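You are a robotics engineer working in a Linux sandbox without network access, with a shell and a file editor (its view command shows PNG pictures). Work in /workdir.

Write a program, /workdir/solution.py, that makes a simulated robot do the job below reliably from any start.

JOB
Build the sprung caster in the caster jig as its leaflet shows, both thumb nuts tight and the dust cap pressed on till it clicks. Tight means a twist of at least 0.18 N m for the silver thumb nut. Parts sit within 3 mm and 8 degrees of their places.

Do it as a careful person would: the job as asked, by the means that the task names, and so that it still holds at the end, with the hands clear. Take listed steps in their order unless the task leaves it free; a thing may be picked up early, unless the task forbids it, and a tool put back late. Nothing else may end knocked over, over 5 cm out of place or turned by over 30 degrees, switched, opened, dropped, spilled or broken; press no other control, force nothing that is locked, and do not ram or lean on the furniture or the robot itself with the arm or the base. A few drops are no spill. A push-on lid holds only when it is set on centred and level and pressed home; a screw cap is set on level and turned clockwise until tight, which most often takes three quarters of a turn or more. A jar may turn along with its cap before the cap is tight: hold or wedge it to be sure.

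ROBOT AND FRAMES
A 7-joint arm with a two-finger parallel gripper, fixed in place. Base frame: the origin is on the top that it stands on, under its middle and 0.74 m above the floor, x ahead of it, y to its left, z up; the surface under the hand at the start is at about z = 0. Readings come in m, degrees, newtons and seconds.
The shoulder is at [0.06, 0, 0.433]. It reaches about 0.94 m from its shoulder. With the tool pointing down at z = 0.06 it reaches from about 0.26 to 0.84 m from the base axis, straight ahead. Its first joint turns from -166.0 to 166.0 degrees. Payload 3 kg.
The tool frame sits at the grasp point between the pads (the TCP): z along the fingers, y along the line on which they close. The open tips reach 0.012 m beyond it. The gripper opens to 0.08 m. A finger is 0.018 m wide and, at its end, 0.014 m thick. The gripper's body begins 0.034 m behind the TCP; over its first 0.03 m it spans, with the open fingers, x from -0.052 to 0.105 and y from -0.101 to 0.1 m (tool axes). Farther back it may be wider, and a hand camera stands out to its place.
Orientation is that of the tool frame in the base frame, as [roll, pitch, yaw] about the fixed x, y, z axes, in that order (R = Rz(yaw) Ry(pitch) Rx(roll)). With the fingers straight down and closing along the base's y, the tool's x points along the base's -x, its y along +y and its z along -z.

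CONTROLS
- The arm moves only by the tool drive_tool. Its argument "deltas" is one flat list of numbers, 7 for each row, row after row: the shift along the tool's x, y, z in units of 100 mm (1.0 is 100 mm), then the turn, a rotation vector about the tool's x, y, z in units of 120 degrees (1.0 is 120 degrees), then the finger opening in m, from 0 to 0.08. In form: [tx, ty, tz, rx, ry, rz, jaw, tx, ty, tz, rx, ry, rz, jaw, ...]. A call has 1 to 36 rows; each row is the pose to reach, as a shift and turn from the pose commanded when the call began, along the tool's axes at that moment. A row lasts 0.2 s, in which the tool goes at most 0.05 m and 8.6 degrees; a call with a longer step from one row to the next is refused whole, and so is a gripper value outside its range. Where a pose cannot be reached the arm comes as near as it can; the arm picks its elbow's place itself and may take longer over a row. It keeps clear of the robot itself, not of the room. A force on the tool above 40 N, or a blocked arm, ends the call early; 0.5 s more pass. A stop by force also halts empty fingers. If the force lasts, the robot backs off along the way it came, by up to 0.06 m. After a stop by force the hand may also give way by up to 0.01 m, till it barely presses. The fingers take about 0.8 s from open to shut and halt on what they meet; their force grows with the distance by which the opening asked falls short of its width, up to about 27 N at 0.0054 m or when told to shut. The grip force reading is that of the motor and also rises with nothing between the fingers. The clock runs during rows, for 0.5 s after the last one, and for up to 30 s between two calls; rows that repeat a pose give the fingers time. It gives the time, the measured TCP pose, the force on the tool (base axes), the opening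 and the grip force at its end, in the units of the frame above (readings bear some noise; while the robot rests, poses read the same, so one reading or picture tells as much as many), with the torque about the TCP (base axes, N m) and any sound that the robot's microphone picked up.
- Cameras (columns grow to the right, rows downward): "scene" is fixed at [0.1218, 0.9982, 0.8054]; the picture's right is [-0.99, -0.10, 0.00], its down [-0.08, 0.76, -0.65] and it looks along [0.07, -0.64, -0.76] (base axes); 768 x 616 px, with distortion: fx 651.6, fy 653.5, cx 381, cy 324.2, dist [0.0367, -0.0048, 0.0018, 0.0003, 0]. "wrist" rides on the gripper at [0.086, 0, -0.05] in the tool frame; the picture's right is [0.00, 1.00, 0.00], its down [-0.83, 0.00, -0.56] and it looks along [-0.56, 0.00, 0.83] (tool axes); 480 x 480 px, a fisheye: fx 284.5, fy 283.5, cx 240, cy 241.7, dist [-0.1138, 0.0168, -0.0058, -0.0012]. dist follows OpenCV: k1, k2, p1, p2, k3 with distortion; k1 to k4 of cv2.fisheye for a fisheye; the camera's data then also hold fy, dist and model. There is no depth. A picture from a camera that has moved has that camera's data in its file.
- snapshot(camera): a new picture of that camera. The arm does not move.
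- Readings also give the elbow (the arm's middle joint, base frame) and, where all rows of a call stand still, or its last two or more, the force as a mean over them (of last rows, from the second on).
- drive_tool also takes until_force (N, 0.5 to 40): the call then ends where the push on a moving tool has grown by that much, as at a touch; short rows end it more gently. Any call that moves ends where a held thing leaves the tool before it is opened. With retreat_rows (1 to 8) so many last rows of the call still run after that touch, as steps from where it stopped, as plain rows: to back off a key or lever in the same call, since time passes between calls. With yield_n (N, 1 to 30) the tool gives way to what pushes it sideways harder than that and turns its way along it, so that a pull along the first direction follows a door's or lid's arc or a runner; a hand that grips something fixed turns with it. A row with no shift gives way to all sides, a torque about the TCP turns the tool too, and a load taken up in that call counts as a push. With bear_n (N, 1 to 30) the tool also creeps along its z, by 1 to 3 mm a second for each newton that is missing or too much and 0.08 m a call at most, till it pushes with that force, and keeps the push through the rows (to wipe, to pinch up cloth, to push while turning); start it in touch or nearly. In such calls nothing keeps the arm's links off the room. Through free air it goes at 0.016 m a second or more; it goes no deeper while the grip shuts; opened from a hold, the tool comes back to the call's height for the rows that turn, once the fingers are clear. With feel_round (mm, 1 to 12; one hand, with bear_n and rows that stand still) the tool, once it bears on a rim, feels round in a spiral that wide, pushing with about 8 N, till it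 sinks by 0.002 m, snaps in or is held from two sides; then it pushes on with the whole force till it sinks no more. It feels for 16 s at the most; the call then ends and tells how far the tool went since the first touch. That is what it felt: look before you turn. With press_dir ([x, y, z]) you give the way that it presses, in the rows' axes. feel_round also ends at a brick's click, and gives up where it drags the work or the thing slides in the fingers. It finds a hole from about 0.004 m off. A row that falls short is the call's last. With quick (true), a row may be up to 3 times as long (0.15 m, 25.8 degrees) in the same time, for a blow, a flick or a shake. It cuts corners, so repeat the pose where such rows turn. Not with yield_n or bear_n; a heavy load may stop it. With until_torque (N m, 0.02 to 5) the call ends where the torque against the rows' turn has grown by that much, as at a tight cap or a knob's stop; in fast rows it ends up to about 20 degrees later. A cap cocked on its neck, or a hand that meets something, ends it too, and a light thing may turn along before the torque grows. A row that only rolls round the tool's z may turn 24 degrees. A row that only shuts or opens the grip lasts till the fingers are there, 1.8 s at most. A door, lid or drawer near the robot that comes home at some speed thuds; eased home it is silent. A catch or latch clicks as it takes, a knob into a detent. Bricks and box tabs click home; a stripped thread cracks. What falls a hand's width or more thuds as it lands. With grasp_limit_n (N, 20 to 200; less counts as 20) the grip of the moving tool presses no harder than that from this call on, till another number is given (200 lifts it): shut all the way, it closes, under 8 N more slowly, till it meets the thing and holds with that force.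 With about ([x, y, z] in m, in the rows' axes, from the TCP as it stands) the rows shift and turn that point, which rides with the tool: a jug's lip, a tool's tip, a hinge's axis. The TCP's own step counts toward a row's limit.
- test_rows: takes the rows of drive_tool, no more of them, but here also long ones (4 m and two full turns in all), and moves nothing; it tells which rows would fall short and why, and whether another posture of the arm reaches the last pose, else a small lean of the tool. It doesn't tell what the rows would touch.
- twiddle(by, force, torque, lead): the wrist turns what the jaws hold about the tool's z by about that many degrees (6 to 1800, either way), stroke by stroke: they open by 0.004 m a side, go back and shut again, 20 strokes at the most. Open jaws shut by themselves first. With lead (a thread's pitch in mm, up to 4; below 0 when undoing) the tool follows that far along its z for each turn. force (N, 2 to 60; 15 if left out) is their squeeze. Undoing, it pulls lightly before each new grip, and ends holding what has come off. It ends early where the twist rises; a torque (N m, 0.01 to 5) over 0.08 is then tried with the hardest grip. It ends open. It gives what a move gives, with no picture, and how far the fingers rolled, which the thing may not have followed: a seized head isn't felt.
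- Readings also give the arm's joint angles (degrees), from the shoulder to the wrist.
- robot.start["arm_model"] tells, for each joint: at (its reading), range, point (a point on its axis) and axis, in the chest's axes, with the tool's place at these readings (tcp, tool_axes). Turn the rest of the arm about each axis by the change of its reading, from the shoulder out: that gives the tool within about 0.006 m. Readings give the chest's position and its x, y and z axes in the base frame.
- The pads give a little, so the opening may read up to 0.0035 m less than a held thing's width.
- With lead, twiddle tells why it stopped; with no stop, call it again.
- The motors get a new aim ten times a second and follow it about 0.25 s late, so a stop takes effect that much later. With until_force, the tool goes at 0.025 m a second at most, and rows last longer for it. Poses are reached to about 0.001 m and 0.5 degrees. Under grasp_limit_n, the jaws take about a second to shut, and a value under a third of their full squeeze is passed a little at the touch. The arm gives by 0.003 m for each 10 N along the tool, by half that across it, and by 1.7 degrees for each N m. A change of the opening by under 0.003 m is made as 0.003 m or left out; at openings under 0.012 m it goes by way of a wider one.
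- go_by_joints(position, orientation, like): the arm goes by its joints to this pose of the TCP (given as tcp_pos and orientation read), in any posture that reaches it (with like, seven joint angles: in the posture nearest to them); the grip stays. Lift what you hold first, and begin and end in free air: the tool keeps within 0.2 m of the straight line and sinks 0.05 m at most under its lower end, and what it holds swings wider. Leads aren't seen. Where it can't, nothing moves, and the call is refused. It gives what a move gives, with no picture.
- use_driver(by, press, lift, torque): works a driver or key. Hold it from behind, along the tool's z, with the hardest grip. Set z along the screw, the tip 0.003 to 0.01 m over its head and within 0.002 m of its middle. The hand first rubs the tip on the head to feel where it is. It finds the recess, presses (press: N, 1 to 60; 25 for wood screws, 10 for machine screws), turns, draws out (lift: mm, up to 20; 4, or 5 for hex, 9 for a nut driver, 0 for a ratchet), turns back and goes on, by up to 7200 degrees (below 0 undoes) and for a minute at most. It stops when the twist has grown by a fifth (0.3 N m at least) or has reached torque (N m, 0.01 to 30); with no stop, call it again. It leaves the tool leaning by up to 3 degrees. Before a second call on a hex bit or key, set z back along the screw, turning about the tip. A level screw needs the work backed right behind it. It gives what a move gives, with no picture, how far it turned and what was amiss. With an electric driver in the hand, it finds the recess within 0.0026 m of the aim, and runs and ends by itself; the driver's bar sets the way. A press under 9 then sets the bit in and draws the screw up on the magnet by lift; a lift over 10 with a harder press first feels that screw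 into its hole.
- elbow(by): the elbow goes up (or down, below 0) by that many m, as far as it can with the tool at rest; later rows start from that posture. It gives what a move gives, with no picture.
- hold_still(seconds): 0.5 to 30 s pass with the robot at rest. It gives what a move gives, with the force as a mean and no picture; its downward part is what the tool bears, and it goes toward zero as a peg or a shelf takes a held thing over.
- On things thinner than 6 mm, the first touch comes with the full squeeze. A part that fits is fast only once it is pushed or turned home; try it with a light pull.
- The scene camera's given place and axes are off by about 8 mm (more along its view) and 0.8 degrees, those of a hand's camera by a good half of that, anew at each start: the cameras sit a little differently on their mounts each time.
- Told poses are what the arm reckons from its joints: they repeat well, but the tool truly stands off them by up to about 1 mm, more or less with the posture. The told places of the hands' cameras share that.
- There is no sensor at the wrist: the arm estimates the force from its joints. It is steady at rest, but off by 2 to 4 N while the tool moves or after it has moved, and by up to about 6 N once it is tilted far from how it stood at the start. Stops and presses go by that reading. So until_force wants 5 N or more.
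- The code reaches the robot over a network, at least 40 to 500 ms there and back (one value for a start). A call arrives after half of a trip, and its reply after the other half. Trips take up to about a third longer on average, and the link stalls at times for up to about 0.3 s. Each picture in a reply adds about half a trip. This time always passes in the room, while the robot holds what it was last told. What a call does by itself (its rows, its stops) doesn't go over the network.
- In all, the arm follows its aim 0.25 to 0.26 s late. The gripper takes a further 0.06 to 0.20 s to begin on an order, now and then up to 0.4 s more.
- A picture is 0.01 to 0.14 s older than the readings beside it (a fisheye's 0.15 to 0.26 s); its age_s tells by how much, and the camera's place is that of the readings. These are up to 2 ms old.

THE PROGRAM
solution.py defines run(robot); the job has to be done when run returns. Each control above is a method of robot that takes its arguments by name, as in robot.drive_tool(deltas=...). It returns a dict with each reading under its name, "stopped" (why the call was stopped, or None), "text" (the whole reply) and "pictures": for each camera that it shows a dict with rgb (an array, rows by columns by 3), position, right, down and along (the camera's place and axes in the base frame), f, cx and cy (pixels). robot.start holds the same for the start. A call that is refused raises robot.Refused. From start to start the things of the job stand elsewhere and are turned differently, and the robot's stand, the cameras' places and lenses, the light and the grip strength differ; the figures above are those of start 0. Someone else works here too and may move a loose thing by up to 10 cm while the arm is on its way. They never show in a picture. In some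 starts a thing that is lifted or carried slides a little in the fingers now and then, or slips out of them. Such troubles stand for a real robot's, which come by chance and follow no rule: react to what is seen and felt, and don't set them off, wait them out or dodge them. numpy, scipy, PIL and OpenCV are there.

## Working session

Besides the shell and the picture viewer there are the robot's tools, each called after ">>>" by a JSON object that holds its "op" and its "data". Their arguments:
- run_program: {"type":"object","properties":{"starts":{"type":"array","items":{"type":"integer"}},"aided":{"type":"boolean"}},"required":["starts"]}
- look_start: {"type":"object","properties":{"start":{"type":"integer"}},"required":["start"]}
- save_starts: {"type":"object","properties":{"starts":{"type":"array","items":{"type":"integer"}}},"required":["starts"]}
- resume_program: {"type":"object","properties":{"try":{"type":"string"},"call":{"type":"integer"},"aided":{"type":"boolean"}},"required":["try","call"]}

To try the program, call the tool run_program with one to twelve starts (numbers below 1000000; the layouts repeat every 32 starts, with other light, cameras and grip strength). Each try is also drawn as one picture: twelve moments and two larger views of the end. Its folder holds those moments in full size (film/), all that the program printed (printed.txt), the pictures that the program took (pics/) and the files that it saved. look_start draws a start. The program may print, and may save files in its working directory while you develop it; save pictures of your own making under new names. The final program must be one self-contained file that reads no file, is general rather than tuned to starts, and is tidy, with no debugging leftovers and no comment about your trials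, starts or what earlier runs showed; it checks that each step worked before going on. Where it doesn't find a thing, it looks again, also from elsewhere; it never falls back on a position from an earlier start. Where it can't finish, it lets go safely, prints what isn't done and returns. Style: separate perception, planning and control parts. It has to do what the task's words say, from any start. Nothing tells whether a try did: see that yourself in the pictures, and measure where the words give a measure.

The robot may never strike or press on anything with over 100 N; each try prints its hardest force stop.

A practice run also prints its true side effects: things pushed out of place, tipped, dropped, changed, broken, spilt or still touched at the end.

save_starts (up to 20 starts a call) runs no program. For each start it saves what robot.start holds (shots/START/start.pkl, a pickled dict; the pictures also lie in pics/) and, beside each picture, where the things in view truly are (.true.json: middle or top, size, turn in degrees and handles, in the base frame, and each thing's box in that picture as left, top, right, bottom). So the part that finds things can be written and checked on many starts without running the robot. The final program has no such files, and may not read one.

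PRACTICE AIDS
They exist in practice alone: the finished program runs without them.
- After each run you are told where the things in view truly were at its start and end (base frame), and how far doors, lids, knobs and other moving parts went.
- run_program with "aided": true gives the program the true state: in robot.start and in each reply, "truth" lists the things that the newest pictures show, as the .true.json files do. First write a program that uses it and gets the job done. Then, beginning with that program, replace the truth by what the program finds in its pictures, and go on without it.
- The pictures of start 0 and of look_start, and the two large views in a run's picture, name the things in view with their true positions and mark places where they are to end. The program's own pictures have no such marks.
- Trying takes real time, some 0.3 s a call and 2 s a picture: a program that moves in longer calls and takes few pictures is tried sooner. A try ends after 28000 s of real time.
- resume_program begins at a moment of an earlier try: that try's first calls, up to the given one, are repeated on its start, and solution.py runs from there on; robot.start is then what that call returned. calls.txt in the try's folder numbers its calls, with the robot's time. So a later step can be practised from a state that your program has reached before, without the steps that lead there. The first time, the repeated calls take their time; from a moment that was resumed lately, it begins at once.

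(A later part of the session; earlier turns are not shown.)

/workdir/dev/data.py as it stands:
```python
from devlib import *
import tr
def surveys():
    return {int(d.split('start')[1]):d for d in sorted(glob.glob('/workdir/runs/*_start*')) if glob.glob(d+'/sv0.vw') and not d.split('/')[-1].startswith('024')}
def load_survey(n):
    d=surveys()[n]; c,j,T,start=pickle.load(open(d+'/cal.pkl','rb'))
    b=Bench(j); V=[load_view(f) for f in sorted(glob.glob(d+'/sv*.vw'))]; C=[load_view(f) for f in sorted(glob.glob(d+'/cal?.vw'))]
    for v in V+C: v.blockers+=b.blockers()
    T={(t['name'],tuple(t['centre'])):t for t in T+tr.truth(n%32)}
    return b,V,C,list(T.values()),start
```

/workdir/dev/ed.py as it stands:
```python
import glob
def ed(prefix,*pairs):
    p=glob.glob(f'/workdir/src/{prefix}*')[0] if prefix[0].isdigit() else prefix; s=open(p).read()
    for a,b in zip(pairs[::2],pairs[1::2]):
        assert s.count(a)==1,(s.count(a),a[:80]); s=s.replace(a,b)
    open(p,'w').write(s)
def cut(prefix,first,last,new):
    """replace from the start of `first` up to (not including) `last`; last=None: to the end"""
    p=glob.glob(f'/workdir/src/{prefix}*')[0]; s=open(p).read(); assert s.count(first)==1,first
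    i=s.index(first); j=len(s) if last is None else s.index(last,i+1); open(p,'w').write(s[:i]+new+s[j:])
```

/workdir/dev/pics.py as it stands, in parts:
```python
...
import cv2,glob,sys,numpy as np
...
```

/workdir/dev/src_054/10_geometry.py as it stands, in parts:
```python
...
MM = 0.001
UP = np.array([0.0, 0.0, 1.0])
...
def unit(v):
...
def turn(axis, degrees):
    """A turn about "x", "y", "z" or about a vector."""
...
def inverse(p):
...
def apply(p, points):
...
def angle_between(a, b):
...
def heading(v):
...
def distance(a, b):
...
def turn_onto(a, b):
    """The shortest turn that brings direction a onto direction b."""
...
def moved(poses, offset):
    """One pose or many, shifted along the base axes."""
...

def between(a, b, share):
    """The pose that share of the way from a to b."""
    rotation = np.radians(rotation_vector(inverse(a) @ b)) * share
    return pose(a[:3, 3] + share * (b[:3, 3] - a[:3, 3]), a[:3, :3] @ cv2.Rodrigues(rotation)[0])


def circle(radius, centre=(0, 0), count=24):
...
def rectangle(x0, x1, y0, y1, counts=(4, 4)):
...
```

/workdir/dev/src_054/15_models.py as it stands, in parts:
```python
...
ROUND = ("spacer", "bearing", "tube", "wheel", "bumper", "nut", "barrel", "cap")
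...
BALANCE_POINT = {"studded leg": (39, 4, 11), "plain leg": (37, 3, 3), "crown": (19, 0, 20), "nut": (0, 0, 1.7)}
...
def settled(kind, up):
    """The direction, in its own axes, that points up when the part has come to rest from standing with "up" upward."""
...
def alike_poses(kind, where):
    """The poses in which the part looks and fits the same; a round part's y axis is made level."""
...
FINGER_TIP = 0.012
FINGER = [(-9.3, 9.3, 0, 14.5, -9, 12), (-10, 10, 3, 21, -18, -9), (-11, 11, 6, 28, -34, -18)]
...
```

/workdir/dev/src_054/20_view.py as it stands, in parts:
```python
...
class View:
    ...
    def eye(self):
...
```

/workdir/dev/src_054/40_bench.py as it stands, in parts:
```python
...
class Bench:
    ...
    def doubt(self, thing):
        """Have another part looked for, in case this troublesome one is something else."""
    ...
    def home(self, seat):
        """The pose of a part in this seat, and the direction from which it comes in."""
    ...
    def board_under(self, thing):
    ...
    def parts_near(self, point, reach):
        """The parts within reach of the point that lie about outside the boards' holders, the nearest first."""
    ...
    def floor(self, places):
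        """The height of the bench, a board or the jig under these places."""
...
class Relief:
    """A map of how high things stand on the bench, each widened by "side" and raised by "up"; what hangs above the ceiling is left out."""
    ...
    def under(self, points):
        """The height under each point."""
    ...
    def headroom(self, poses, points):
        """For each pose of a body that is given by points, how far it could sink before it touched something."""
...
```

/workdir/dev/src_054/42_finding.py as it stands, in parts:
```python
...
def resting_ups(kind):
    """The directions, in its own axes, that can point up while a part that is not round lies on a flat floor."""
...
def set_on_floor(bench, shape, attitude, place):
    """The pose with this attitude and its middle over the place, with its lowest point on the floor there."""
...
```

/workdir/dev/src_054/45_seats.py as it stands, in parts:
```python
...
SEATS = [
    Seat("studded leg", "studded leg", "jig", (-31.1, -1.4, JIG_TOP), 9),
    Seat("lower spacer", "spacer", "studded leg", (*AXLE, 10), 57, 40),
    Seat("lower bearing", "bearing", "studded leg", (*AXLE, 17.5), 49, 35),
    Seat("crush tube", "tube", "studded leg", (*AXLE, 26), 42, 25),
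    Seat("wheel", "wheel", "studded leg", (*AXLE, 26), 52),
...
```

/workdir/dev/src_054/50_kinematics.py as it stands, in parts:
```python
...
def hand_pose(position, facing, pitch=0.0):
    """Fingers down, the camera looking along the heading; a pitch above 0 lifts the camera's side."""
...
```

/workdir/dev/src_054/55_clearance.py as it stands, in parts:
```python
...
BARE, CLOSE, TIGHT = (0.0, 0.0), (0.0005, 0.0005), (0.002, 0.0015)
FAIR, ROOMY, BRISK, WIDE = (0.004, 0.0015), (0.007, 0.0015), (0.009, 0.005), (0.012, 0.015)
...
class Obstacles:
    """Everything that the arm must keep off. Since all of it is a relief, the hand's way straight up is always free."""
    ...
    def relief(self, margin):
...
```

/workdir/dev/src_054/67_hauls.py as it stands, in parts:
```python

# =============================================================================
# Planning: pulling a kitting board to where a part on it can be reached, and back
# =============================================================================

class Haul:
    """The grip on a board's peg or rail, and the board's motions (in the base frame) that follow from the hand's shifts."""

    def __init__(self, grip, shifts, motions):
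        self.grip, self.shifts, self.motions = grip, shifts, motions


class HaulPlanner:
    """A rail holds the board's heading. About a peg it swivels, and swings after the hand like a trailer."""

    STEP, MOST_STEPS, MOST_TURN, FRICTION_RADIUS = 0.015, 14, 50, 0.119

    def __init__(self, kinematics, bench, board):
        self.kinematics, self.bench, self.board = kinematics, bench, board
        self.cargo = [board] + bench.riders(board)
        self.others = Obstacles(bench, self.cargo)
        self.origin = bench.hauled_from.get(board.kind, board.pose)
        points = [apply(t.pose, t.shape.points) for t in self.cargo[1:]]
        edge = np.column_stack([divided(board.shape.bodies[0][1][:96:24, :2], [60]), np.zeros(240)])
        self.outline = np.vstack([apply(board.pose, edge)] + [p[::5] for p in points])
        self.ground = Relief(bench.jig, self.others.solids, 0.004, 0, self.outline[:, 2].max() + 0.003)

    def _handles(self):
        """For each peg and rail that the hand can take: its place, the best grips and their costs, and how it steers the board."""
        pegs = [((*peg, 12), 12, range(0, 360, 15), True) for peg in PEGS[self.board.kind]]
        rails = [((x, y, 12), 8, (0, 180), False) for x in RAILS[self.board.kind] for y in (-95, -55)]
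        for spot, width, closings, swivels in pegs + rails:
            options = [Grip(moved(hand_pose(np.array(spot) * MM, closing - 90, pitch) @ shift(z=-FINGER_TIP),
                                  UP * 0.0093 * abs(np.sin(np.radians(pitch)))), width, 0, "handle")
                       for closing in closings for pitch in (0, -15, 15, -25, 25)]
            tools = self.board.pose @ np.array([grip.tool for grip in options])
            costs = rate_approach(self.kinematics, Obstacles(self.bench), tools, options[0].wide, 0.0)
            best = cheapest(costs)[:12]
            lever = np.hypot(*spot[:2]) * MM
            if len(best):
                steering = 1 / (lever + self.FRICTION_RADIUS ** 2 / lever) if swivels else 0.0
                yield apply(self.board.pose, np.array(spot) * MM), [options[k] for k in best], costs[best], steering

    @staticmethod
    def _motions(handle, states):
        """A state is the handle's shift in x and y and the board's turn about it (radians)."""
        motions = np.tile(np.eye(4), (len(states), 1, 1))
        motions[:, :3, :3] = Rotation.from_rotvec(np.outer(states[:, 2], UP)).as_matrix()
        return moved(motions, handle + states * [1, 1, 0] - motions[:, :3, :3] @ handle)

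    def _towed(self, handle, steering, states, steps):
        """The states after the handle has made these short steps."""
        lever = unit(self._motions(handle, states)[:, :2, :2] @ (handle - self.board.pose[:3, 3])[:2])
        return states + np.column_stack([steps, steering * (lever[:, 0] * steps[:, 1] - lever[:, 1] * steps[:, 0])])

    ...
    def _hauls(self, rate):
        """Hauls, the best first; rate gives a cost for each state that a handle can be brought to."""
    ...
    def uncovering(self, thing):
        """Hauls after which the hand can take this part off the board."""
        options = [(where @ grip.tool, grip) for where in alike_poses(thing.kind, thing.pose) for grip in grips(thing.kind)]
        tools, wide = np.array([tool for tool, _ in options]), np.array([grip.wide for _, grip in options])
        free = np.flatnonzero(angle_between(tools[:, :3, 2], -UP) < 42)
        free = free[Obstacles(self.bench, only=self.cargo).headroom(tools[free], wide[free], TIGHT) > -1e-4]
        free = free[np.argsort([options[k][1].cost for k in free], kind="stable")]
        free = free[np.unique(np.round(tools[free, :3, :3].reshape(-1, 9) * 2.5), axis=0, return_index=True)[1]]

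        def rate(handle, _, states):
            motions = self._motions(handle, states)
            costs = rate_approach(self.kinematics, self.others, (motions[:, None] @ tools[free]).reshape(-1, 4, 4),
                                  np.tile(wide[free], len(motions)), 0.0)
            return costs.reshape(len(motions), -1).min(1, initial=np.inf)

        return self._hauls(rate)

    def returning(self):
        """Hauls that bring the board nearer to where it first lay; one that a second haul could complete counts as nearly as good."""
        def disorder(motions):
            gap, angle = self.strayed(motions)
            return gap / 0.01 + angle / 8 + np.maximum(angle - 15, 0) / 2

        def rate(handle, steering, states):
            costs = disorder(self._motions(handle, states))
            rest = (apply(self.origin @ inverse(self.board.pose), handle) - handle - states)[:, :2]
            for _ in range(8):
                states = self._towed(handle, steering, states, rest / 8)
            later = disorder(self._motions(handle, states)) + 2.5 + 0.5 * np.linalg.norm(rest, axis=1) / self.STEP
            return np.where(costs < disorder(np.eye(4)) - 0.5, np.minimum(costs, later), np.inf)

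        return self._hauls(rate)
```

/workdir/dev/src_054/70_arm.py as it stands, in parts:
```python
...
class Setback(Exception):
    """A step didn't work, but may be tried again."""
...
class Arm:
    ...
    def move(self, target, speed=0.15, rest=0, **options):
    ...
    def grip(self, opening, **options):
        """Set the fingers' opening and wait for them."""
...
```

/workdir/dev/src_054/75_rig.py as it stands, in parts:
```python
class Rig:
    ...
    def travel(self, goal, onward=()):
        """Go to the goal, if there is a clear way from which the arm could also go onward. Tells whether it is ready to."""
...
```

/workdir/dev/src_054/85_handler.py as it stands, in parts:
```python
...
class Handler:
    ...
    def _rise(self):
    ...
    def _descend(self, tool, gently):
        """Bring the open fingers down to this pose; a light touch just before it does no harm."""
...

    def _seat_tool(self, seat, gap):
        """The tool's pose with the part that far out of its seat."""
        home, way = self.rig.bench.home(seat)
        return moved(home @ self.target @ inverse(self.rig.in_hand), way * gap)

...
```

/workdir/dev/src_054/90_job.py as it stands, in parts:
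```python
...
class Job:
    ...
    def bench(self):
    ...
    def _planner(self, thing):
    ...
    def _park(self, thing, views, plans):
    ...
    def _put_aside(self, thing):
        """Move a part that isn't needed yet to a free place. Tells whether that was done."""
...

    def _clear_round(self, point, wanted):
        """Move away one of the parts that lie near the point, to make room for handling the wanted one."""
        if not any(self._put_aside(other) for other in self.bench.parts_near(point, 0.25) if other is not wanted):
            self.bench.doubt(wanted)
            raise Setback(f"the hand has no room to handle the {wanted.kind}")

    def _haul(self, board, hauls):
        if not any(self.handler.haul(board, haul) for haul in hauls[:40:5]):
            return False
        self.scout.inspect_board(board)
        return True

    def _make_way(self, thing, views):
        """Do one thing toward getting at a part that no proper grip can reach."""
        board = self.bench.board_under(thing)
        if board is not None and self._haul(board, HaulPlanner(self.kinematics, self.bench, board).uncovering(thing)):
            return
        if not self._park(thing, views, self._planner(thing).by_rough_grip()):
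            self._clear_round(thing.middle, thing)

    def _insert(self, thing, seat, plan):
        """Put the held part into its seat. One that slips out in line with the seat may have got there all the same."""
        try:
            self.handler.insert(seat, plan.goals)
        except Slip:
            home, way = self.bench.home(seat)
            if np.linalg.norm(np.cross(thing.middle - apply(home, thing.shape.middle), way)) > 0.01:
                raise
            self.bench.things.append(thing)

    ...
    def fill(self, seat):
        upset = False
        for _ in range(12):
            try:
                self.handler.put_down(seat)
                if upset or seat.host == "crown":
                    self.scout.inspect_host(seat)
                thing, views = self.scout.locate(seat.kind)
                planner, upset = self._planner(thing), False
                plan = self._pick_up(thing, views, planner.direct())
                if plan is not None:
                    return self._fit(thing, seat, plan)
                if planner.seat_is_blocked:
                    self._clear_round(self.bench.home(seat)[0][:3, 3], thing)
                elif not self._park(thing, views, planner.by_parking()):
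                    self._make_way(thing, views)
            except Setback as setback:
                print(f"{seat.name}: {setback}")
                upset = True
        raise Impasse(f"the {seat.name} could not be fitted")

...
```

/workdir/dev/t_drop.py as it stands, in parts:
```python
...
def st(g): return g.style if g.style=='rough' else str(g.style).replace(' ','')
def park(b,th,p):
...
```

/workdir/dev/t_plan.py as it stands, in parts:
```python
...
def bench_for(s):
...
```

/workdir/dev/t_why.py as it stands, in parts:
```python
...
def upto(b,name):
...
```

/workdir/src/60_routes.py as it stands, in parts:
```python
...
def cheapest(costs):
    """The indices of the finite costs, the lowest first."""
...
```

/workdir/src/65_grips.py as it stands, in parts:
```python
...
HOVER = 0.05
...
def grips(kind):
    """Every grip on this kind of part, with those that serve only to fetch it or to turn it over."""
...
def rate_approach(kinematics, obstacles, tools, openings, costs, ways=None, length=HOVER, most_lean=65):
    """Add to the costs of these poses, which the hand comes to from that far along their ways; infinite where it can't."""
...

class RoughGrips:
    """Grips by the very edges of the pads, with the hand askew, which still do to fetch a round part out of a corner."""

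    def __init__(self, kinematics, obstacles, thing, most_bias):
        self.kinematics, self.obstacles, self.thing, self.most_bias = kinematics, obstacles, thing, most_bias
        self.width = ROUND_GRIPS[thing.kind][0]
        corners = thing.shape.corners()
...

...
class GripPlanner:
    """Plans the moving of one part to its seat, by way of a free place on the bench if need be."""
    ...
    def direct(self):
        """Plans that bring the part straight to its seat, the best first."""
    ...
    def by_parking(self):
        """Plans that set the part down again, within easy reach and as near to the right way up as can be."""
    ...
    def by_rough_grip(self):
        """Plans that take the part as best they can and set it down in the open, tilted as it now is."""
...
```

View /workdir/runs/054_start433/film.png

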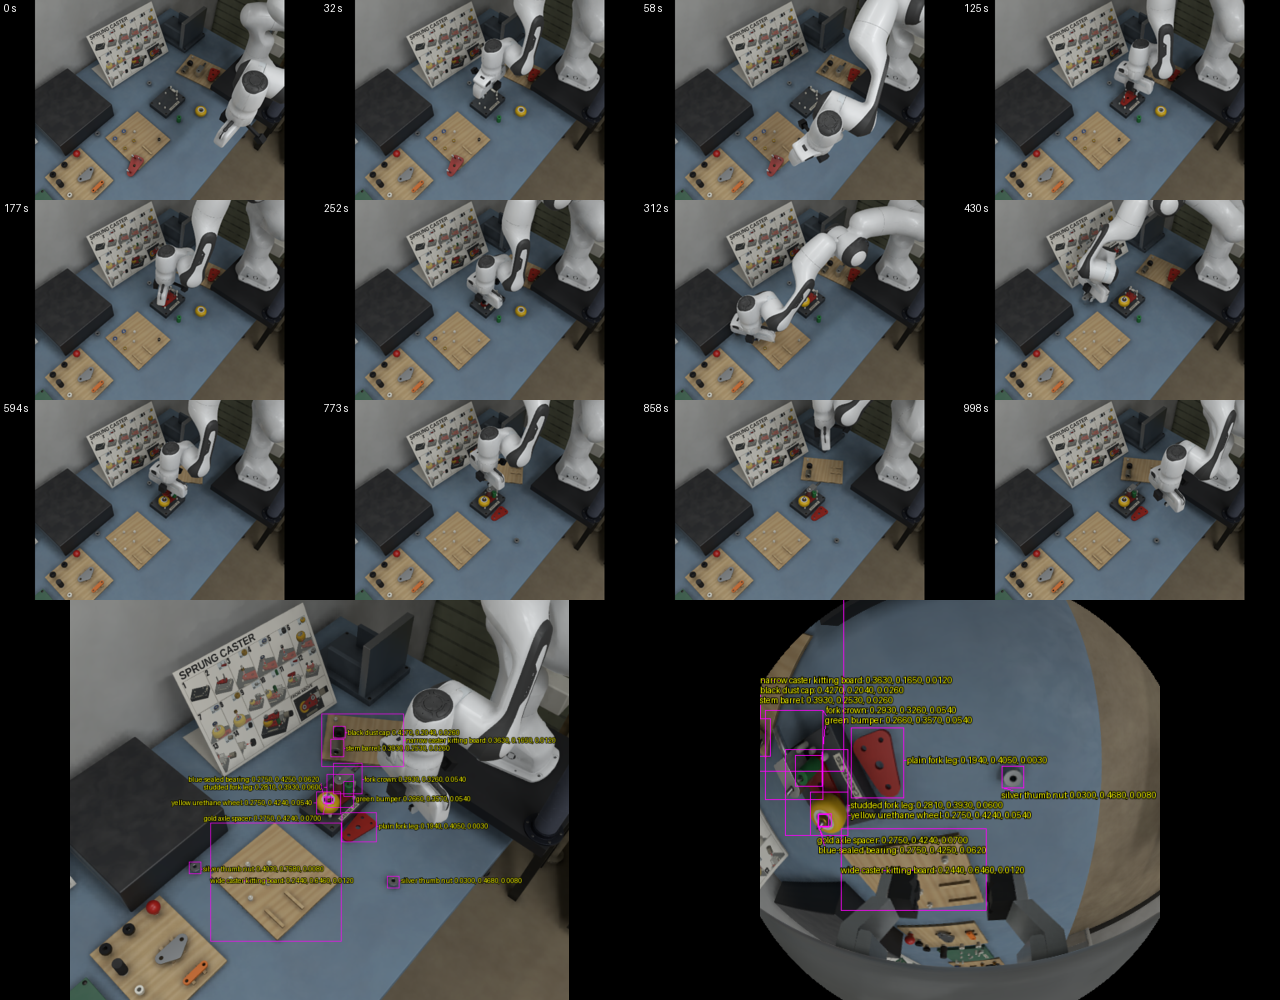

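```bash
cd /workdir/dev; python pics.py 054_start433 570 640 5 280; sed -n '336,350p' ../runs/054_start433/calls.txt
```

```text
15
336 578.6 s snapshot
337 580.4 s drive_tool
338 583.9 s drive_tool
339 584.2 s snapshot
340 586.6 s drive_tool
341 586.9 s snapshot
342 588.5 s drive_tool
343 589.9 s drive_tool
344 590.1 s test_rows
345 593.5 s drive_tool
346 595.1 s drive_tool
347 596.4 s drive_tool
348 597.8 s drive_tool
349 598.0 s snapshot
350 599.3 s test_rows
```

View /workdir/dev/v.png

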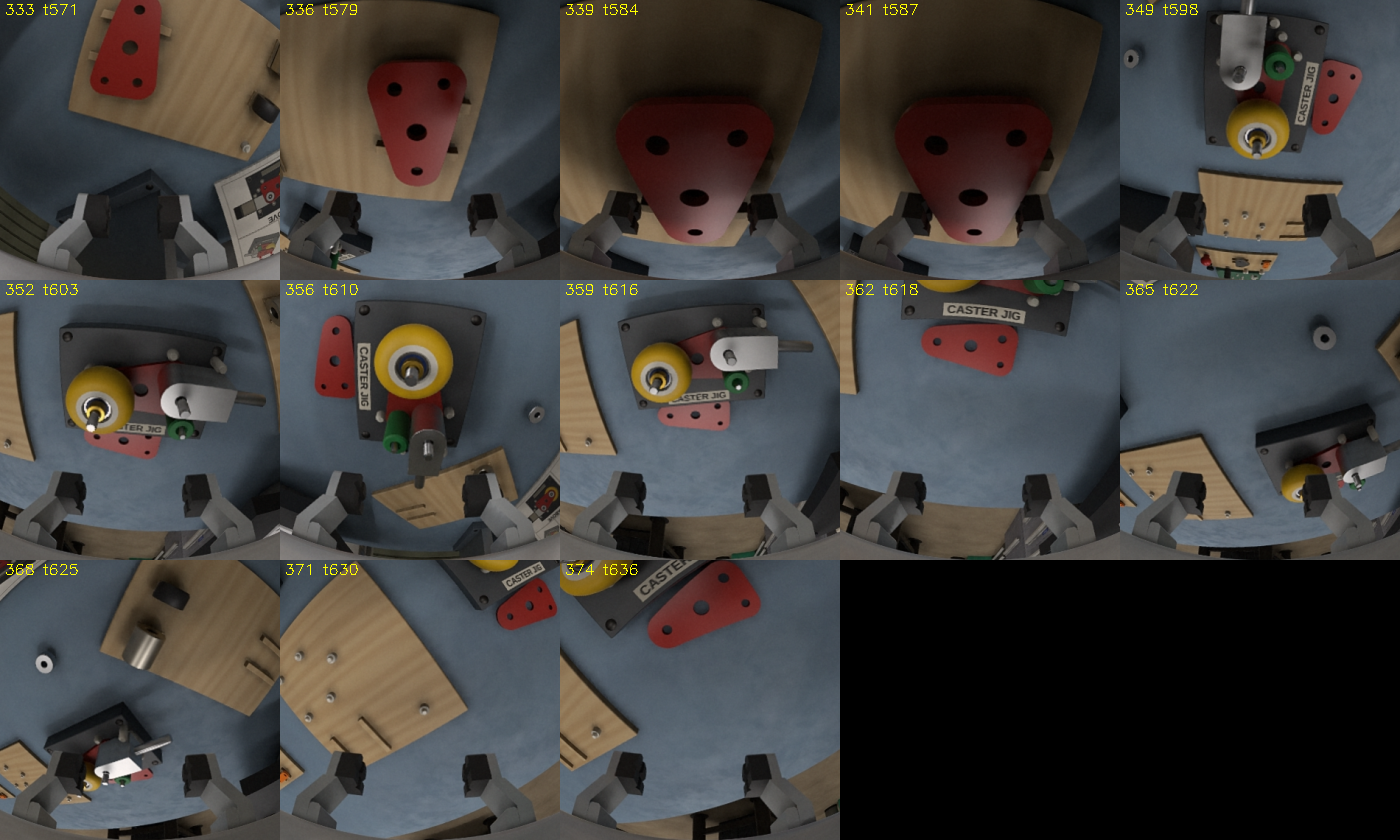

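```bash
cd /workdir/dev; for r in 438 442; do echo; echo == $r; awk '$2>330 && $2<760 {printf "%s:%.0f:%s ", $1,$2,substr($4,1,2)}' ../runs/054_start$r/calls.txt | fold -w 220; done; python pics.py 054_start438 385 560 8 175; cp v.png v1.png
```

```text
== 438
197:331:dr 198:332:dr 199:334:dr 200:339:dr 201:341:dr 202:342:dr 203:343:dr 204:344:sn 205:345:te 206:348:dr 207:349:sn 208:350:te 209:353:dr 210:353:sn 211:357:go 212:357:te 213:360:dr 214:360:sn 215:362:dr 216:364:dr 
217:365:sn 218:367:dr 219:367:sn 220:368:dr 221:370:dr 222:370:te 223:373:dr 224:373:sn 225:375:dr 226:378:dr 227:380:dr 228:382:dr 229:384:dr 230:385:dr 231:386:dr 232:387:te 233:388:dr 234:390:dr 235:392:dr 236:396:dr 
237:397:dr 238:398:dr 239:400:dr 240:400:sn 241:401:te 242:405:dr 243:405:sn 244:406:te 245:409:dr 246:409:sn 247:410:te 248:413:dr 249:413:sn 250:414:te 251:421:dr 252:422:sn 253:423:dr 254:426:dr 255:426:sn 256:428:dr 
257:428:sn 258:430:dr 259:431:dr 260:431:te 261:433:dr 262:434:dr 263:436:dr 264:437:dr 265:437:te 266:439:dr 267:439:sn 268:440:te 269:443:dr 270:443:sn 271:443:te 272:445:dr 273:446:sn 274:446:te 275:448:dr 276:449:sn 
277:449:te 278:452:dr 279:452:sn 280:452:te 281:456:dr 282:456:sn 283:460:te 284:462:dr 285:463:sn 286:463:te 287:466:dr 288:467:sn 289:471:te 290:474:dr 291:474:sn 292:475:te 293:479:dr 294:479:sn 295:483:te 296:486:dr 
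297:486:sn 298:488:dr 299:490:dr 300:490:sn 301:493:dr 302:493:sn 303:495:dr 304:497:dr 305:497:te 306:499:dr 307:501:dr 308:502:dr 309:504:dr 310:504:sn 311:505:te 312:509:dr 313:509:sn 314:511:te 315:514:dr 316:514:sn 
317:517:te 318:520:dr 319:520:sn 320:521:te 321:523:dr 322:524:sn 323:524:te 324:527:dr 325:527:sn 326:531:te 327:534:dr 328:534:sn 329:534:te 330:538:dr 331:538:sn 332:542:te 333:544:dr 334:544:sn 335:545:te 336:547:dr 
337:547:sn 338:548:te 339:553:dr 340:553:sn 341:555:dr 342:558:dr 343:558:sn 344:560:dr 345:560:sn 346:562:dr 347:563:dr 348:564:te 349:569:dr 350:569:sn 351:571:dr 352:574:dr 353:579:dr 354:582:dr 355:584:dr 356:585:dr 
357:586:dr 358:586:sn 359:588:te 360:590:dr 361:590:sn 362:591:te 363:594:dr 364:594:sn 365:597:te 366:599:dr 367:599:sn 368:601:dr 369:603:dr 370:604:sn 371:606:dr 372:606:sn 373:608:dr 374:609:dr 375:609:te 376:612:dr 
377:612:sn 378:614:dr 379:617:dr 380:621:dr 381:624:dr 382:625:dr 383:627:dr 384:628:dr 385:628:sn 386:629:te 387:632:dr 388:632:sn 389:633:te 390:637:dr 391:638:sn 392:639:dr 393:643:dr 394:643:sn 395:645:dr 396:645:sn 
397:647:dr 398:648:dr 399:648:te 400:652:dr 401:652:sn 402:654:dr 403:656:dr 404:658:dr 405:661:dr 406:662:dr 407:664:dr 408:665:dr 409:665:sn 410:666:te 411:669:dr 412:669:sn 413:669:te 414:673:dr 415:673:sn 416:675:te 
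417:677:dr 418:677:sn 419:679:dr 420:682:dr 421:682:sn 422:684:dr 423:684:sn 424:686:dr 425:687:dr 426:687:te 427:690:dr 428:690:sn 429:692:dr 430:695:dr 431:696:dr 432:749:tw 
== 442
207:331:dr 208:332:dr 209:333:sn 210:334:te 211:337:dr 212:337:sn 213:338:te 214:342:dr 215:342:sn 216:343:te 217:346:dr 218:346:sn 219:351:go 220:351:te 221:358:dr 222:358:sn 223:359:dr 224:362:dr 225:362:sn 226:364:dr 
227:364:sn 228:366:dr 229:367:dr 230:367:te 231:370:dr 232:370:sn 233:372:dr 234:374:dr 235:376:dr 236:378:dr 237:380:dr 238:381:dr 239:382:dr 240:382:te 241:384:dr 242:386:dr 243:387:dr 244:391:dr 245:392:dr 246:394:dr 
247:395:dr 248:395:sn 249:396:te 250:399:dr 251:399:sn 252:400:te 253:403:dr 254:403:sn 255:404:te 256:410:dr 257:410:sn 258:412:dr 259:414:dr 260:414:sn 261:416:dr 262:416:sn 263:418:dr 264:419:dr 265:419:te 266:422:dr 
267:423:sn 268:425:dr 269:427:dr 270:429:dr 271:430:dr 272:431:dr 273:433:go 274:433:te 275:435:dr 276:435:sn 277:436:te 278:439:dr 279:439:sn 280:443:te 281:447:dr 282:447:sn 283:448:dr 284:451:dr 285:451:sn 286:453:dr 
287:453:sn 288:454:dr 289:455:dr 290:456:te 291:459:dr 292:459:sn 293:460:dr 294:463:dr 295:468:dr 296:471:dr 297:472:dr 298:473:dr 299:475:dr 300:475:sn 301:476:te 302:479:dr 303:480:sn 304:481:te 305:484:dr 306:484:sn 
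307:486:te 308:489:dr 309:489:sn 310:489:te 311:491:dr 312:491:sn 313:492:te 314:494:dr 315:494:sn 316:495:te 317:497:dr 318:498:sn 319:499:te 320:504:dr 321:504:sn 322:504:te 323:508:dr 324:508:sn 325:508:te 326:512:dr 
327:512:sn 328:540:te 329:542:dr 330:542:sn 331:542:te 332:545:dr 333:545:sn 334:549:te 335:551:dr 336:551:sn 337:552:te 338:553:dr 339:553:sn 340:554:te 341:557:dr 342:557:sn 343:561:te 344:566:dr 345:566:sn 346:568:dr 
347:570:dr 348:570:sn 349:572:dr 350:572:sn 351:573:dr 352:575:dr 353:575:te 354:577:dr 355:579:dr 356:579:sn 357:580:dr 358:583:dr 359:592:dr 360:593:dr 361:594:dr 362:595:dr 363:596:dr 364:597:sn 365:598:te 366:601:dr 
367:602:sn 368:603:te 369:606:dr 370:606:sn 371:606:te 372:610:dr 373:610:sn 374:613:te 375:616:dr 376:616:sn 377:618:dr 378:620:dr 379:620:sn 380:622:dr 381:622:sn 382:624:dr 383:625:dr 384:625:te 385:629:dr 386:629:sn 
387:631:dr 388:633:dr 389:634:dr 390:636:dr 391:637:dr 392:637:te 393:640:dr 394:640:sn 395:640:te 396:644:dr 397:644:sn 398:647:te 399:650:dr 400:650:sn 401:652:dr 402:654:dr 403:654:sn 404:656:dr 405:656:sn 406:658:dr 
407:659:dr 408:659:te 409:662:dr 410:662:sn 411:664:dr 412:666:dr 413:670:dr 414:673:dr 415:675:dr 416:676:dr 417:678:dr 418:678:sn 419:678:te 420:681:dr 421:681:sn 422:682:te 423:686:dr 424:686:sn 425:688:dr 426:691:dr 
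427:692:dr 428:692:sn 429:694:dr 430:694:sn 431:696:dr 432:697:dr 433:697:te 434:700:dr 435:700:sn 436:702:dr 437:705:dr 438:706:dr 439:709:dr 440:710:dr 441:712:dr 442:713:dr 443:713:sn 444:714:te 445:716:dr 446:716:sn 
447:717:te 448:720:dr 449:720:sn 450:722:te 451:724:dr 452:724:sn 453:726:dr 454:728:dr 455:728:sn 456:730:dr 457:731:dr 458:732:dr 459:732:te 460:735:dr 461:735:sn 462:735:te 463:738:dr 464:738:sn 465:738:te 466:741:dr 
467:741:sn 468:742:te 469:745:dr 470:745:sn 471:745:te 472:748:dr 473:748:sn 474:749:te 475:752:dr 476:753:sn 477:753:te 478:756:dr 479:756:sn 480:756:te 32
```

View /workdir/dev/v1.png

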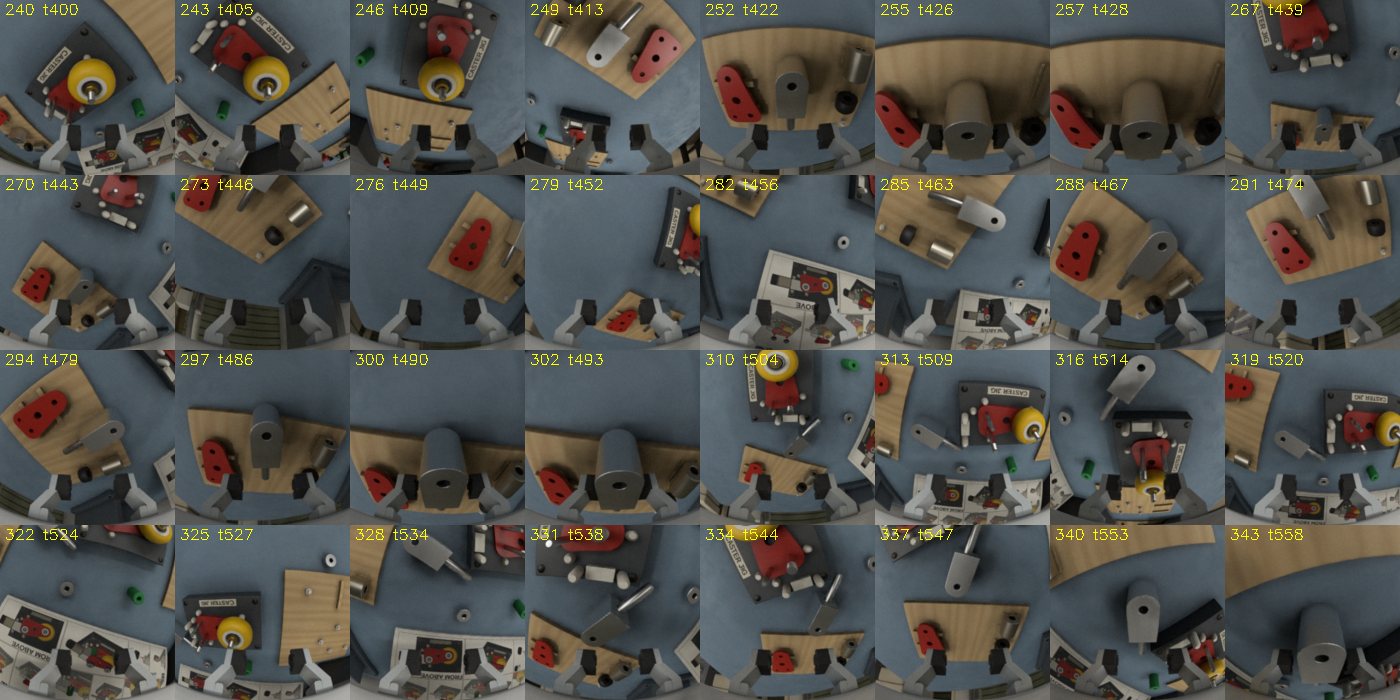

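```bash
cd /workdir/dev; cat t_drop.py; cat t_plan.py | head -50; nproc
```

```text
"""offline: can the planner recover a part dropped in any attitude?"""
from t_plan import *
from t_why import upto
from collections import Counter
def st(g): return g.style if g.style=='rough' else str(g.style).replace(' ','')
def park(b,th,p):
    T=p.goals[0][0]; th.pose=T@turn_onto(settled(th.kind,T[2,:3]),T[2,:3]); th.pose=set_on_floor(b,th.shape,pose(axes=th.pose[:3,:3]),th.middle)
    return f'park({st(p.grip)},t{angle_between(T[:3,2],UP):.0f}>{angle_between(th.pose[:3,2],UP):.0f})'
def attempt(b,kin,th,seat):
    note=''
    for k in range(6):
        P=GripPlanner(kin,b,th,seat); d=next(P.direct(),None)
        if d: return True,note+st(d.grip)
        p=next(P.by_parking(),None) or next(P.by_rough_grip(),None)
        if p is None: return False,note+f'NONE{len(P.picks)}'
        note+=park(b,th,p)+' '
    return False,note+'LOOP'
if __name__=='__main__':
  rng=np.random.default_rng(1); N=int(sys.argv[1])
  for name in sys.argv[2:]:
    seat=next(x for x in SEATS if x.name.startswith(name)); kind=seat.kind
    ups=resting_ups(kind) if kind not in ROUND else [settled(kind,unit(u)) for u in ([.01,0,1],[.01,0,-1],[1,0,0])]
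    for up in ups:
        res=[]
        for k in range(N):
            s=int(rng.integers(32)); b,kin=bench_for(s); th,seat=upto(b,seat.name)
            while True:
                place=th.middle+(b.jig[:3,3]-th.middle)*rng.uniform()+rng.normal(0,.04,3)
                P=set_on_floor(b,th.shape,turn('z',rng.uniform(0,360))@turn_onto(up,UP),place); pts=apply(P,th.shape.points)
                if (Obstacles(b,(th,)).relief(BARE).under(pts)<pts[:,2]+.0005).all(): break
            th.pose=P; ok,note=attempt(b,kin,th,seat); res.append(ok)
            if k<1 or not ok: print('   ',s,th.middle.round(2),note[:230],flush=True)
        print(name,np.round(up,2),sum(res),'of',N,flush=True)
from data import *
BS=pickle.load(open('/workdir/dev/benches.pkl','rb'))
def bench_for(s):
    start=pickle.load(open(f'/workdir/shots/{s}/start.pkl','rb')); J,things=BS[s]; b=Bench(J)
    for k,P in things:
        if not any(t.kind==k and distance(t.pose[:3,3],P[:3,3])<.01 for t in b.things): b.things.append(Thing(k,P))
    if not b.loose('leaflet'): b.things.append(Thing('leaflet',J@shift(.05,.40)))
    return b,Kinematics(start)
def sty(g): return g.style if g.style=='rough' else str(g.style[-2:]).replace(' ','')+(f'w{g.width*1000:.0f}' if isinstance(g.style[0],tuple) else str(g.style[0]))
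def do_haul(b,H,h):
    b.hauled_from.setdefault(H.board.kind,H.board.pose); M=h.motions[-1]; g,a=H.strayed(M)
    for t in H.cargo: t.pose=M@t.pose
    return f"haul(w{h.grip.width*1000:.0f} {(h.shifts[-1,:2]*1000).round()} n{len(h.shifts)-1} off{g*1000:.0f}/{a:.0f})"
def do_park(b,th,p):
    T=p.goals[0][0]; th.pose=T@turn_onto(settled(th.kind,T[2,:3]),T[2,:3]); th.pose=set_on_floor(b,th.shape,pose(axes=th.pose[:3,:3]),th.middle)
    if p.grip.style=='rough':
        W=p.where@p.grip.tool; R=RoughGrips(None,None,Thing(th.kind,p.where),0); pu,sk=R._purchase(W[None])
        return f'rough(lean{angle_between(W[:3,2],-UP):.0f} purchase{pu[0]*1000:.1f} skew{sk[0]:.0f})'
    return f'park({sty(p.grip)},t{angle_between(T[:3,2],UP):.0f})'
if __name__=='__main__':
  for s in [int(a) for a in sys.argv[1:]] or range(32):
    b,kin=bench_for(s); out=[]; t0=time.time()
    for seat in SEATS[1:]:
        for th in b.loose(seat.kind):
            if distance(th.middle,b.jig[:3,3])<.2 and not GripPlanner(kin,b.foreseen(seat),th,seat).picks:
                p=next(GripPlanner(kin,b,th,seat).by_parking(),None)
                if p: out.append(f'early {th.kind} '+do_park(b,th,p))
    for seat in SEATS:
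        th=b.loose(seat.kind)[0]; note=''
        for k in range(5):
            P=GripPlanner(kin,b,th,seat); d=next(P.direct(),None)
            if d:
                g=d.grip; c=next(c for c,w,gg in P.picks if gg is g and w is d.where)
                if note or c>3.2 or angle_between((d.where@g.tool)[:3,2],-UP)>25: out.append(f'{seat.name}:{note}{sty(g)} c{c:.1f}')
                break
            p=next(P.by_parking(),None)
            if p is None:
                t1=time.time(); H=[HaulPlanner(kin,b,B) for B in b.boards() if th in b.riders(B)]; hs=H and H[0].uncovering(th)
                if hs: note+=do_haul(b,H[0],hs[0])+f'{time.time()-t1:.0f}s '; continue
                p=next(P.by_rough_grip(),None); note+=f'{time.time()-t1:.0f}s'
            if p is None: out.append(f'{seat.name}:{note}**NONE{len(P.picks)}** at {th.middle.round(3)}'); break
            note+=do_park(b,th,p)
        else: out.append(f'{seat.name}:{note}**LOOP**')
        th.pose=b.home(seat)[0]; th.seat=seat
    for B in b.boards():
        H=HaulPlanner(kin,b,B)
        if H.strayed(np.eye(4))[0]>.035: t1=time.time(); hs=H.returning(); out.append('back '+(do_haul(b,H,hs[0]) if hs else '**NONE**')+f'{time.time()-t1:.0f}s')
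    print(s,'; '.join(out),f'{time.time()-t0:.0f}s',flush=True)
2
```

```bash
cd /workdir/dev; python - <<'E'
from ed import *
# shared rating of how well a part could be gripped after a motion
ed('65','''class RoughGrips:
''','''def grip_rater(kinematics, others, thing, cargo):
    """A function that rates motions of the cargo by the cost of the best grip on this part of it afterwards."""
    options = [(where @ grip.tool, grip) for where in alike_poses(thing.kind, thing.pose) for grip in grips(thing.kind)]
    tools, wide = np.array([tool for tool, _ in options]), np.array([grip.wide for _, grip in options])
    free = np.flatnonzero(angle_between(tools[:, :3, 2], -UP) < 42)
    free = free[Obstacles(others.bench, only=cargo).headroom(tools[free], wide[free], TIGHT) > -1e-4]
    free = free[np.argsort([options[k][1].cost for k in free], kind="stable")]
    free = free[np.unique(np.round(tools[free, :3, :3].reshape(-1, 9) * 2.5), axis=0, return_index=True)[1]]

    def rate(motions):
        poses = (motions[:, None] @ tools[free]).reshape(-1, 4, 4)
        costs = rate_approach(kinematics, others, poses, np.tile(wide[free], len(motions)), 0.0)
        return costs.reshape(len(motions), len(free)).min(1, initial=np.inf)

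    return rate


class RoughGrips:
''')
cut('67','''        options = [(where @ grip.tool, grip) for where in alike_poses''','''    def returning(self):''','''        rate = grip_rater(self.kinematics, self.others, thing, self.cargo)
        return self._hauls(lambda handle, _, states: rate(planar_motions(handle, states)))

''')
cut('67','''    @staticmethod
    def _motions(''','''    def _towed(''','')
p='/workdir/src/67_hauls.py'; s=open(p).read().replace('self._motions(','planar_motions('); open(p,'w').write(s)
ed('67','''        """The states after the handle has made these short steps."""''','''        """The states (the handle's shift and the board's turn about it) after the handle has made these short steps."""''')
ed('10','''def between(a, b, share):''','''def planar_motions(pivot, states):
    """The motions for rows of a shift in x and y and a turn (radians) about the upright through the pivot."""
    motions = np.tile(np.eye(4), (len(states), 1, 1))
    motions[:, :3, :3] = Rotation.from_rotvec(np.outer(states[:, 2], UP)).as_matrix()
    return moved(motions, pivot + states * [1, 1, 0] - motions[:, :3, :3] @ pivot)


def between(a, b, share):''')
open('/workdir/src/68_shoves.py','w').write('''

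# =============================================================================
# Planning: shoving a part out of a place where no grip fits
# =============================================================================

class ShovePlanner:
    """Plans a straight push along the floor with the shut fingers. The part turns as it goes, unless it is met squarely."""

    STEP, STEPS_A_STAGE, STAGES, FRICTION = 0.003, 4, 12, 0.6
    FINGERTIPS = np.column_stack([rectangle(*FINGER[0][:2], -FINGER[0][3], FINGER[0][3], (3, 5)) * MM, np.zeros(16)])

    def __init__(self, kinematics, bench, thing):
        self.kinematics, self.bench, self.thing = kinematics, bench, thing
        self.others = Obstacles(bench, (thing,))
        self.outline = apply(thing.pose, thing.shape.points)
        self.centre = apply(thing.pose, np.array(BALANCE_POINT.get(thing.kind, (0, 0, 0))) * MM)
        self.normals = circle(1, count=48)
        self.extents = ((self.outline - self.centre)[:, :2] @ self.normals.T).max(0)
        self.friction_radius = 0.75 * self.extents.mean()

    def _touches(self, tools, motions):
        """How deep the fingertips reach into the part after its motion; where, and against which normal, in the part's first axes."""
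        maps = np.linalg.inv(motions) @ tools
        tips = (self.FINGERTIPS @ maps[:, :3, :3].transpose(0, 2, 1) + maps[:, None, :3, 3] - self.centre)[..., :2]
        depths = self.extents - tips @ self.normals.T
        rows, deepest = np.arange(len(tools)), depths.min(2).argmax(1)
        return depths[rows, deepest].min(1), tips[rows, deepest], self.normals[depths[rows, deepest].argmin(1)]

    def _pushed(self, tools, ways, states):
        """The part's states (its shift and its turn) once it has given way to the fingers, which go in these directions."""
        motions = planar_motions(self.centre, states)
        depth, spot, normal = self._touches(tools, motions)
        axes, lever = motions[:, :2, :2], spot[:, ::-1] * [-1, 1] / self.friction_radius
        way, along = np.einsum("ni,nij->nj", ways[:, :2], axes), normal[:, ::-1] * [-1, 1]
        sticking = way - lever * (np.sum(lever * way, 1) / (1 + np.sum(lever ** 2, 1)))[:, None]
        drag = np.clip(np.sum(sticking * along, 1) / np.maximum(-np.sum(sticking * normal, 1), 1e-6), -self.FRICTION, self.FRICTION)
        force = drag[:, None] * along - normal
        swing = np.sum(lever * force, 1)
        amount = np.maximum(depth, 0) / np.maximum(1 - swing * np.sum(lever * normal, 1), 0.5)
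        return states + amount[:, None] * np.column_stack([np.einsum("nij,nj->ni", axes, force), swing / self.friction_radius])

    def _starts(self):
        """Poses of the tool just beside the part that the hand can get to, their costs, and a direction to push in for each."""
        random, count = np.random.default_rng(len(self.thing.failed_grips)), 20000
        offsets = random.uniform(-1, 1, (count, 3)) * (self.extents.max() + 0.025) * [1, 1, 0]
        hands = np.array([hand_pose(self.centre, facing) for facing in range(0, 360, 10)])
        hands[:, 2, 3] = self.bench.floor(self.outline).min() + FINGER_TIP + 0.002
        tools = moved(hands[random.integers(len(hands), size=count)], offsets)
        tools = tools[np.abs(self._touches(tools, np.eye(4)[None])[0] + 0.007) < 0.003]
        costs = rate_approach(self.kinematics, Obstacles(self.bench), tools, 0.0, 0.0)
        tools, costs = (np.repeat(values[cheapest(costs)[:300]], 3, 0) for values in (tools, costs))
        angles = np.radians(heading(self.centre - tools[:, :3, 3]) + random.uniform(-60, 60, len(tools)))
        return tools, costs, np.column_stack([np.cos(angles), np.sin(angles), 0 * angles])

    def shoves(self):
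        """The tool's first and last pose and the part's motion for shoves that leave it free to be gripped, the best first."""
        ground = Relief(self.bench.jig, self.others.solids, ceiling=self.outline[:, 2].max() + 0.003)
        rate, outline = grip_rater(self.kinematics, self.others, self.thing, [self.thing]), self.outline[::4]
        starts, costs, ways = self._starts()
        tools, states, before, options = starts, np.zeros((len(starts), 3)), np.inf, []
        hits = np.sum(ground.under(outline) > outline[:, 2] + 0.002)
        for stage in range(self.STAGES):
            for _ in range(self.STEPS_A_STAGE):
                tools = moved(tools, self.STEP * ways)
                states = self._pushed(tools, ways, states)
            motions = planar_motions(self.centre, states)
            points = outline @ motions[:, :3, :3].transpose(0, 2, 1) + motions[:, None, :3, 3]
            costs[np.sum(ground.under(points) > outline[:, 2] + 0.002, 1) > hits + 3] = np.inf
            costs[self.others.headroom(tools, 0.0, FAIR) < 0] = np.inf
            live, now = cheapest(costs), np.full(len(tools), np.inf)
            _, firsts, alike = np.unique(np.round(states[live] / [0.006, 0.006, 0.1]), axis=0, return_index=True, return_inverse=True)
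            now[live] = rate(motions[live[firsts]])[alike.ravel()]
            totals = np.maximum(now, np.minimum(before, now + 4)) + costs / 2 + 0.25 * stage + np.abs(states[:, 2])
            options += [(totals[k], starts[k], tools[k], motions[k]) for k in cheapest(totals)[:4]]
            before = now
        return [option[1:] for option in sorted(options, key=lambda option: option[0])]
''')
ed('85','''    def _seat_tool(self, seat, gap):''','''    def shove(self, thing, start, end, motion):
        """Push a part along the floor with the shut fingers. Tells whether the hand could get to it at all."""
        arm = self.arm
        arm.jaw = 0.0
        if not self.rig.travel(moved(start, HOVER * UP), onward=[start, end]):
            return False
        thing.steady = False
        thing.failed_grips.append(start)
        try:
            self._descend(start, gently=True)
            if not arm.move(end, 0.015, rest=2, until_force=12):
                thing.pose, thing.failed_grips = motion @ thing.pose, []
            arm.move(moved(arm.aim, 0.004 * unit((start - end)[:3, 3])), 0.02)
        finally:
            self._rise()
        return True

    def _seat_tool(self, seat, gap):''')
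cut('90','''    def _clear_round(''','''    def _haul(''','''    def _clear_round(self, point, wanted):
        """Move away one of the parts near the point, to make room for handling the wanted one. Tells whether that was done."""
        return any(self._put_aside(other) for other in self.bench.parts_near(point, 0.25) if other is not wanted)

    def _shove(self, thing):
        shoves = ShovePlanner(self.kinematics, self.bench, thing).shoves() if thing.holder is None else []
        return any(self.handler.shove(thing, *shove) for shove in shoves[:6])

''')
cut('90','''    def _make_way(''','''    def _insert(''','''    def _make_way(self, thing, views):
        """Do one thing toward getting at a part that no proper grip can reach. Tells whether anything could be done."""
        board = self.bench.board_under(thing)
        if board is not None and self._haul(board, HaulPlanner(self.kinematics, self.bench, board).uncovering(thing)):
            return True
        if thing.kind not in ROUND:
            return self._shove(thing) or self._clear_round(thing.middle, thing)
        rough_plans = self._planner(thing).by_rough_grip()
        return self._park(thing, views, rough_plans) or self._clear_round(thing.middle, thing) or self._shove(thing)

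''')
ed('90','''                    self._clear_round(self.bench.home(seat)[0][:3, 3], thing)
                elif not self._park(thing, views, planner.by_parking()):
                    self._make_way(thing, views)
''','''                    eased = self._clear_round(self.bench.home(seat)[0][:3, 3], thing)
                else:
                    eased = self._park(thing, views, planner.by_parking()) or self._make_way(thing, views)
                if not eased:
                    self.bench.doubt(thing)
                    raise Setback(f"the hand has no room to handle the {thing.kind}")
''')
E
cat > t_shove.py <<'E'
"""offline: parts dropped near the jig; how often is there no grip, and does a shove help?"""
from t_drop import *
def attempt2(b,kin,th,seat):
    note=''
    for k in range(7):
        P=GripPlanner(kin,b,th,seat); d=next(P.direct(),None)
        if d: return True,note+st(d.grip)
        p=next(P.by_parking(),None) or next(P.by_rough_grip(),None)
        if p is None:
            t0=time.time(); sh=ShovePlanner(kin,b,th).shoves()
            if not sh: return False,note+f'NONE{len(P.picks)} {time.time()-t0:.0f}s'
            a,e,M=sh[0]; m=th.middle; th.pose=M@th.pose
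            note+=f'SHOVE(len{distance(a[:3,3],e[:3,3])*1000:.0f} d{((th.middle-m)[:2]*1000).round()} r{heading(M[:3,0]):.0f} n{len(sh)} {time.time()-t0:.0f}s) '; continue
        note+=park(b,th,p)+' '
    return False,note+'LOOP'
if __name__=='__main__':
  rng=np.random.default_rng(int(sys.argv[2])); N=int(sys.argv[1])
  if sys.argv[3]=='433':
    b,kin=bench_for(17); th,seat=upto(b,'plain leg'); th.pose=set_on_floor(b,th.shape,turn('z',-99),np.array([.194,.405,0])); print(attempt2(b,kin,th,seat)); sys.exit()
  for name in sys.argv[3:]:
    seat=next(x for x in SEATS if x.name.startswith(name)); kind=seat.kind; res=[]
    ups=[UP] if 'leg' in kind else resting_ups(kind) if kind not in ROUND else [settled(kind,unit(u)) for u in ([.01,0,1],[1,0,0])]
    for k in range(N):
        s=int(rng.integers(32)); b,kin=bench_for(s); th,seat=upto(b,seat.name); up=ups[k%len(ups)]
        while True:
            place=b.jig[:3,3]+rng.uniform(-.14,.14,3)
            P=set_on_floor(b,th.shape,turn('z',rng.uniform(0,360))@turn_onto(up,UP),place); pts=apply(P,th.shape.points)
            if (Obstacles(b,(th,)).relief(BARE).under(pts)<pts[:,2]+.0005).all() and pts[:,2].min()<.02: break
        th.pose=P; at=apply(inverse(b.jig),th.middle).round(3); ok,note=attempt2(b,kin,th,seat); res.append((ok,'SHOVE' in note))
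        if 'SHOVE' in note or not ok: print('   ',s,at,note[:230],flush=True)
    print(name,'ok',sum(r[0] for r in res),'shoved',sum(r[1] for r in res),'of',N,flush=True)
E
python t_shove.py 1 1 433 && timeout 500 python t_shove.py 24 1 plain
```

```text
(False, 'NONE0 6s')
    18 [0.087 0.08  0.003] NONE0 6s
    15 [0.099 0.101 0.003] NONE0 4s
    10 [-0.012 -0.094  0.003] SHOVE(len144 d[-99. -84.] r30 n2 7s) (((33,3.168,3),275.5),0,10.6)
    30 [0.136 0.113 0.003] NONE0 5s
plain ok 21 shoved 1 of 24
```

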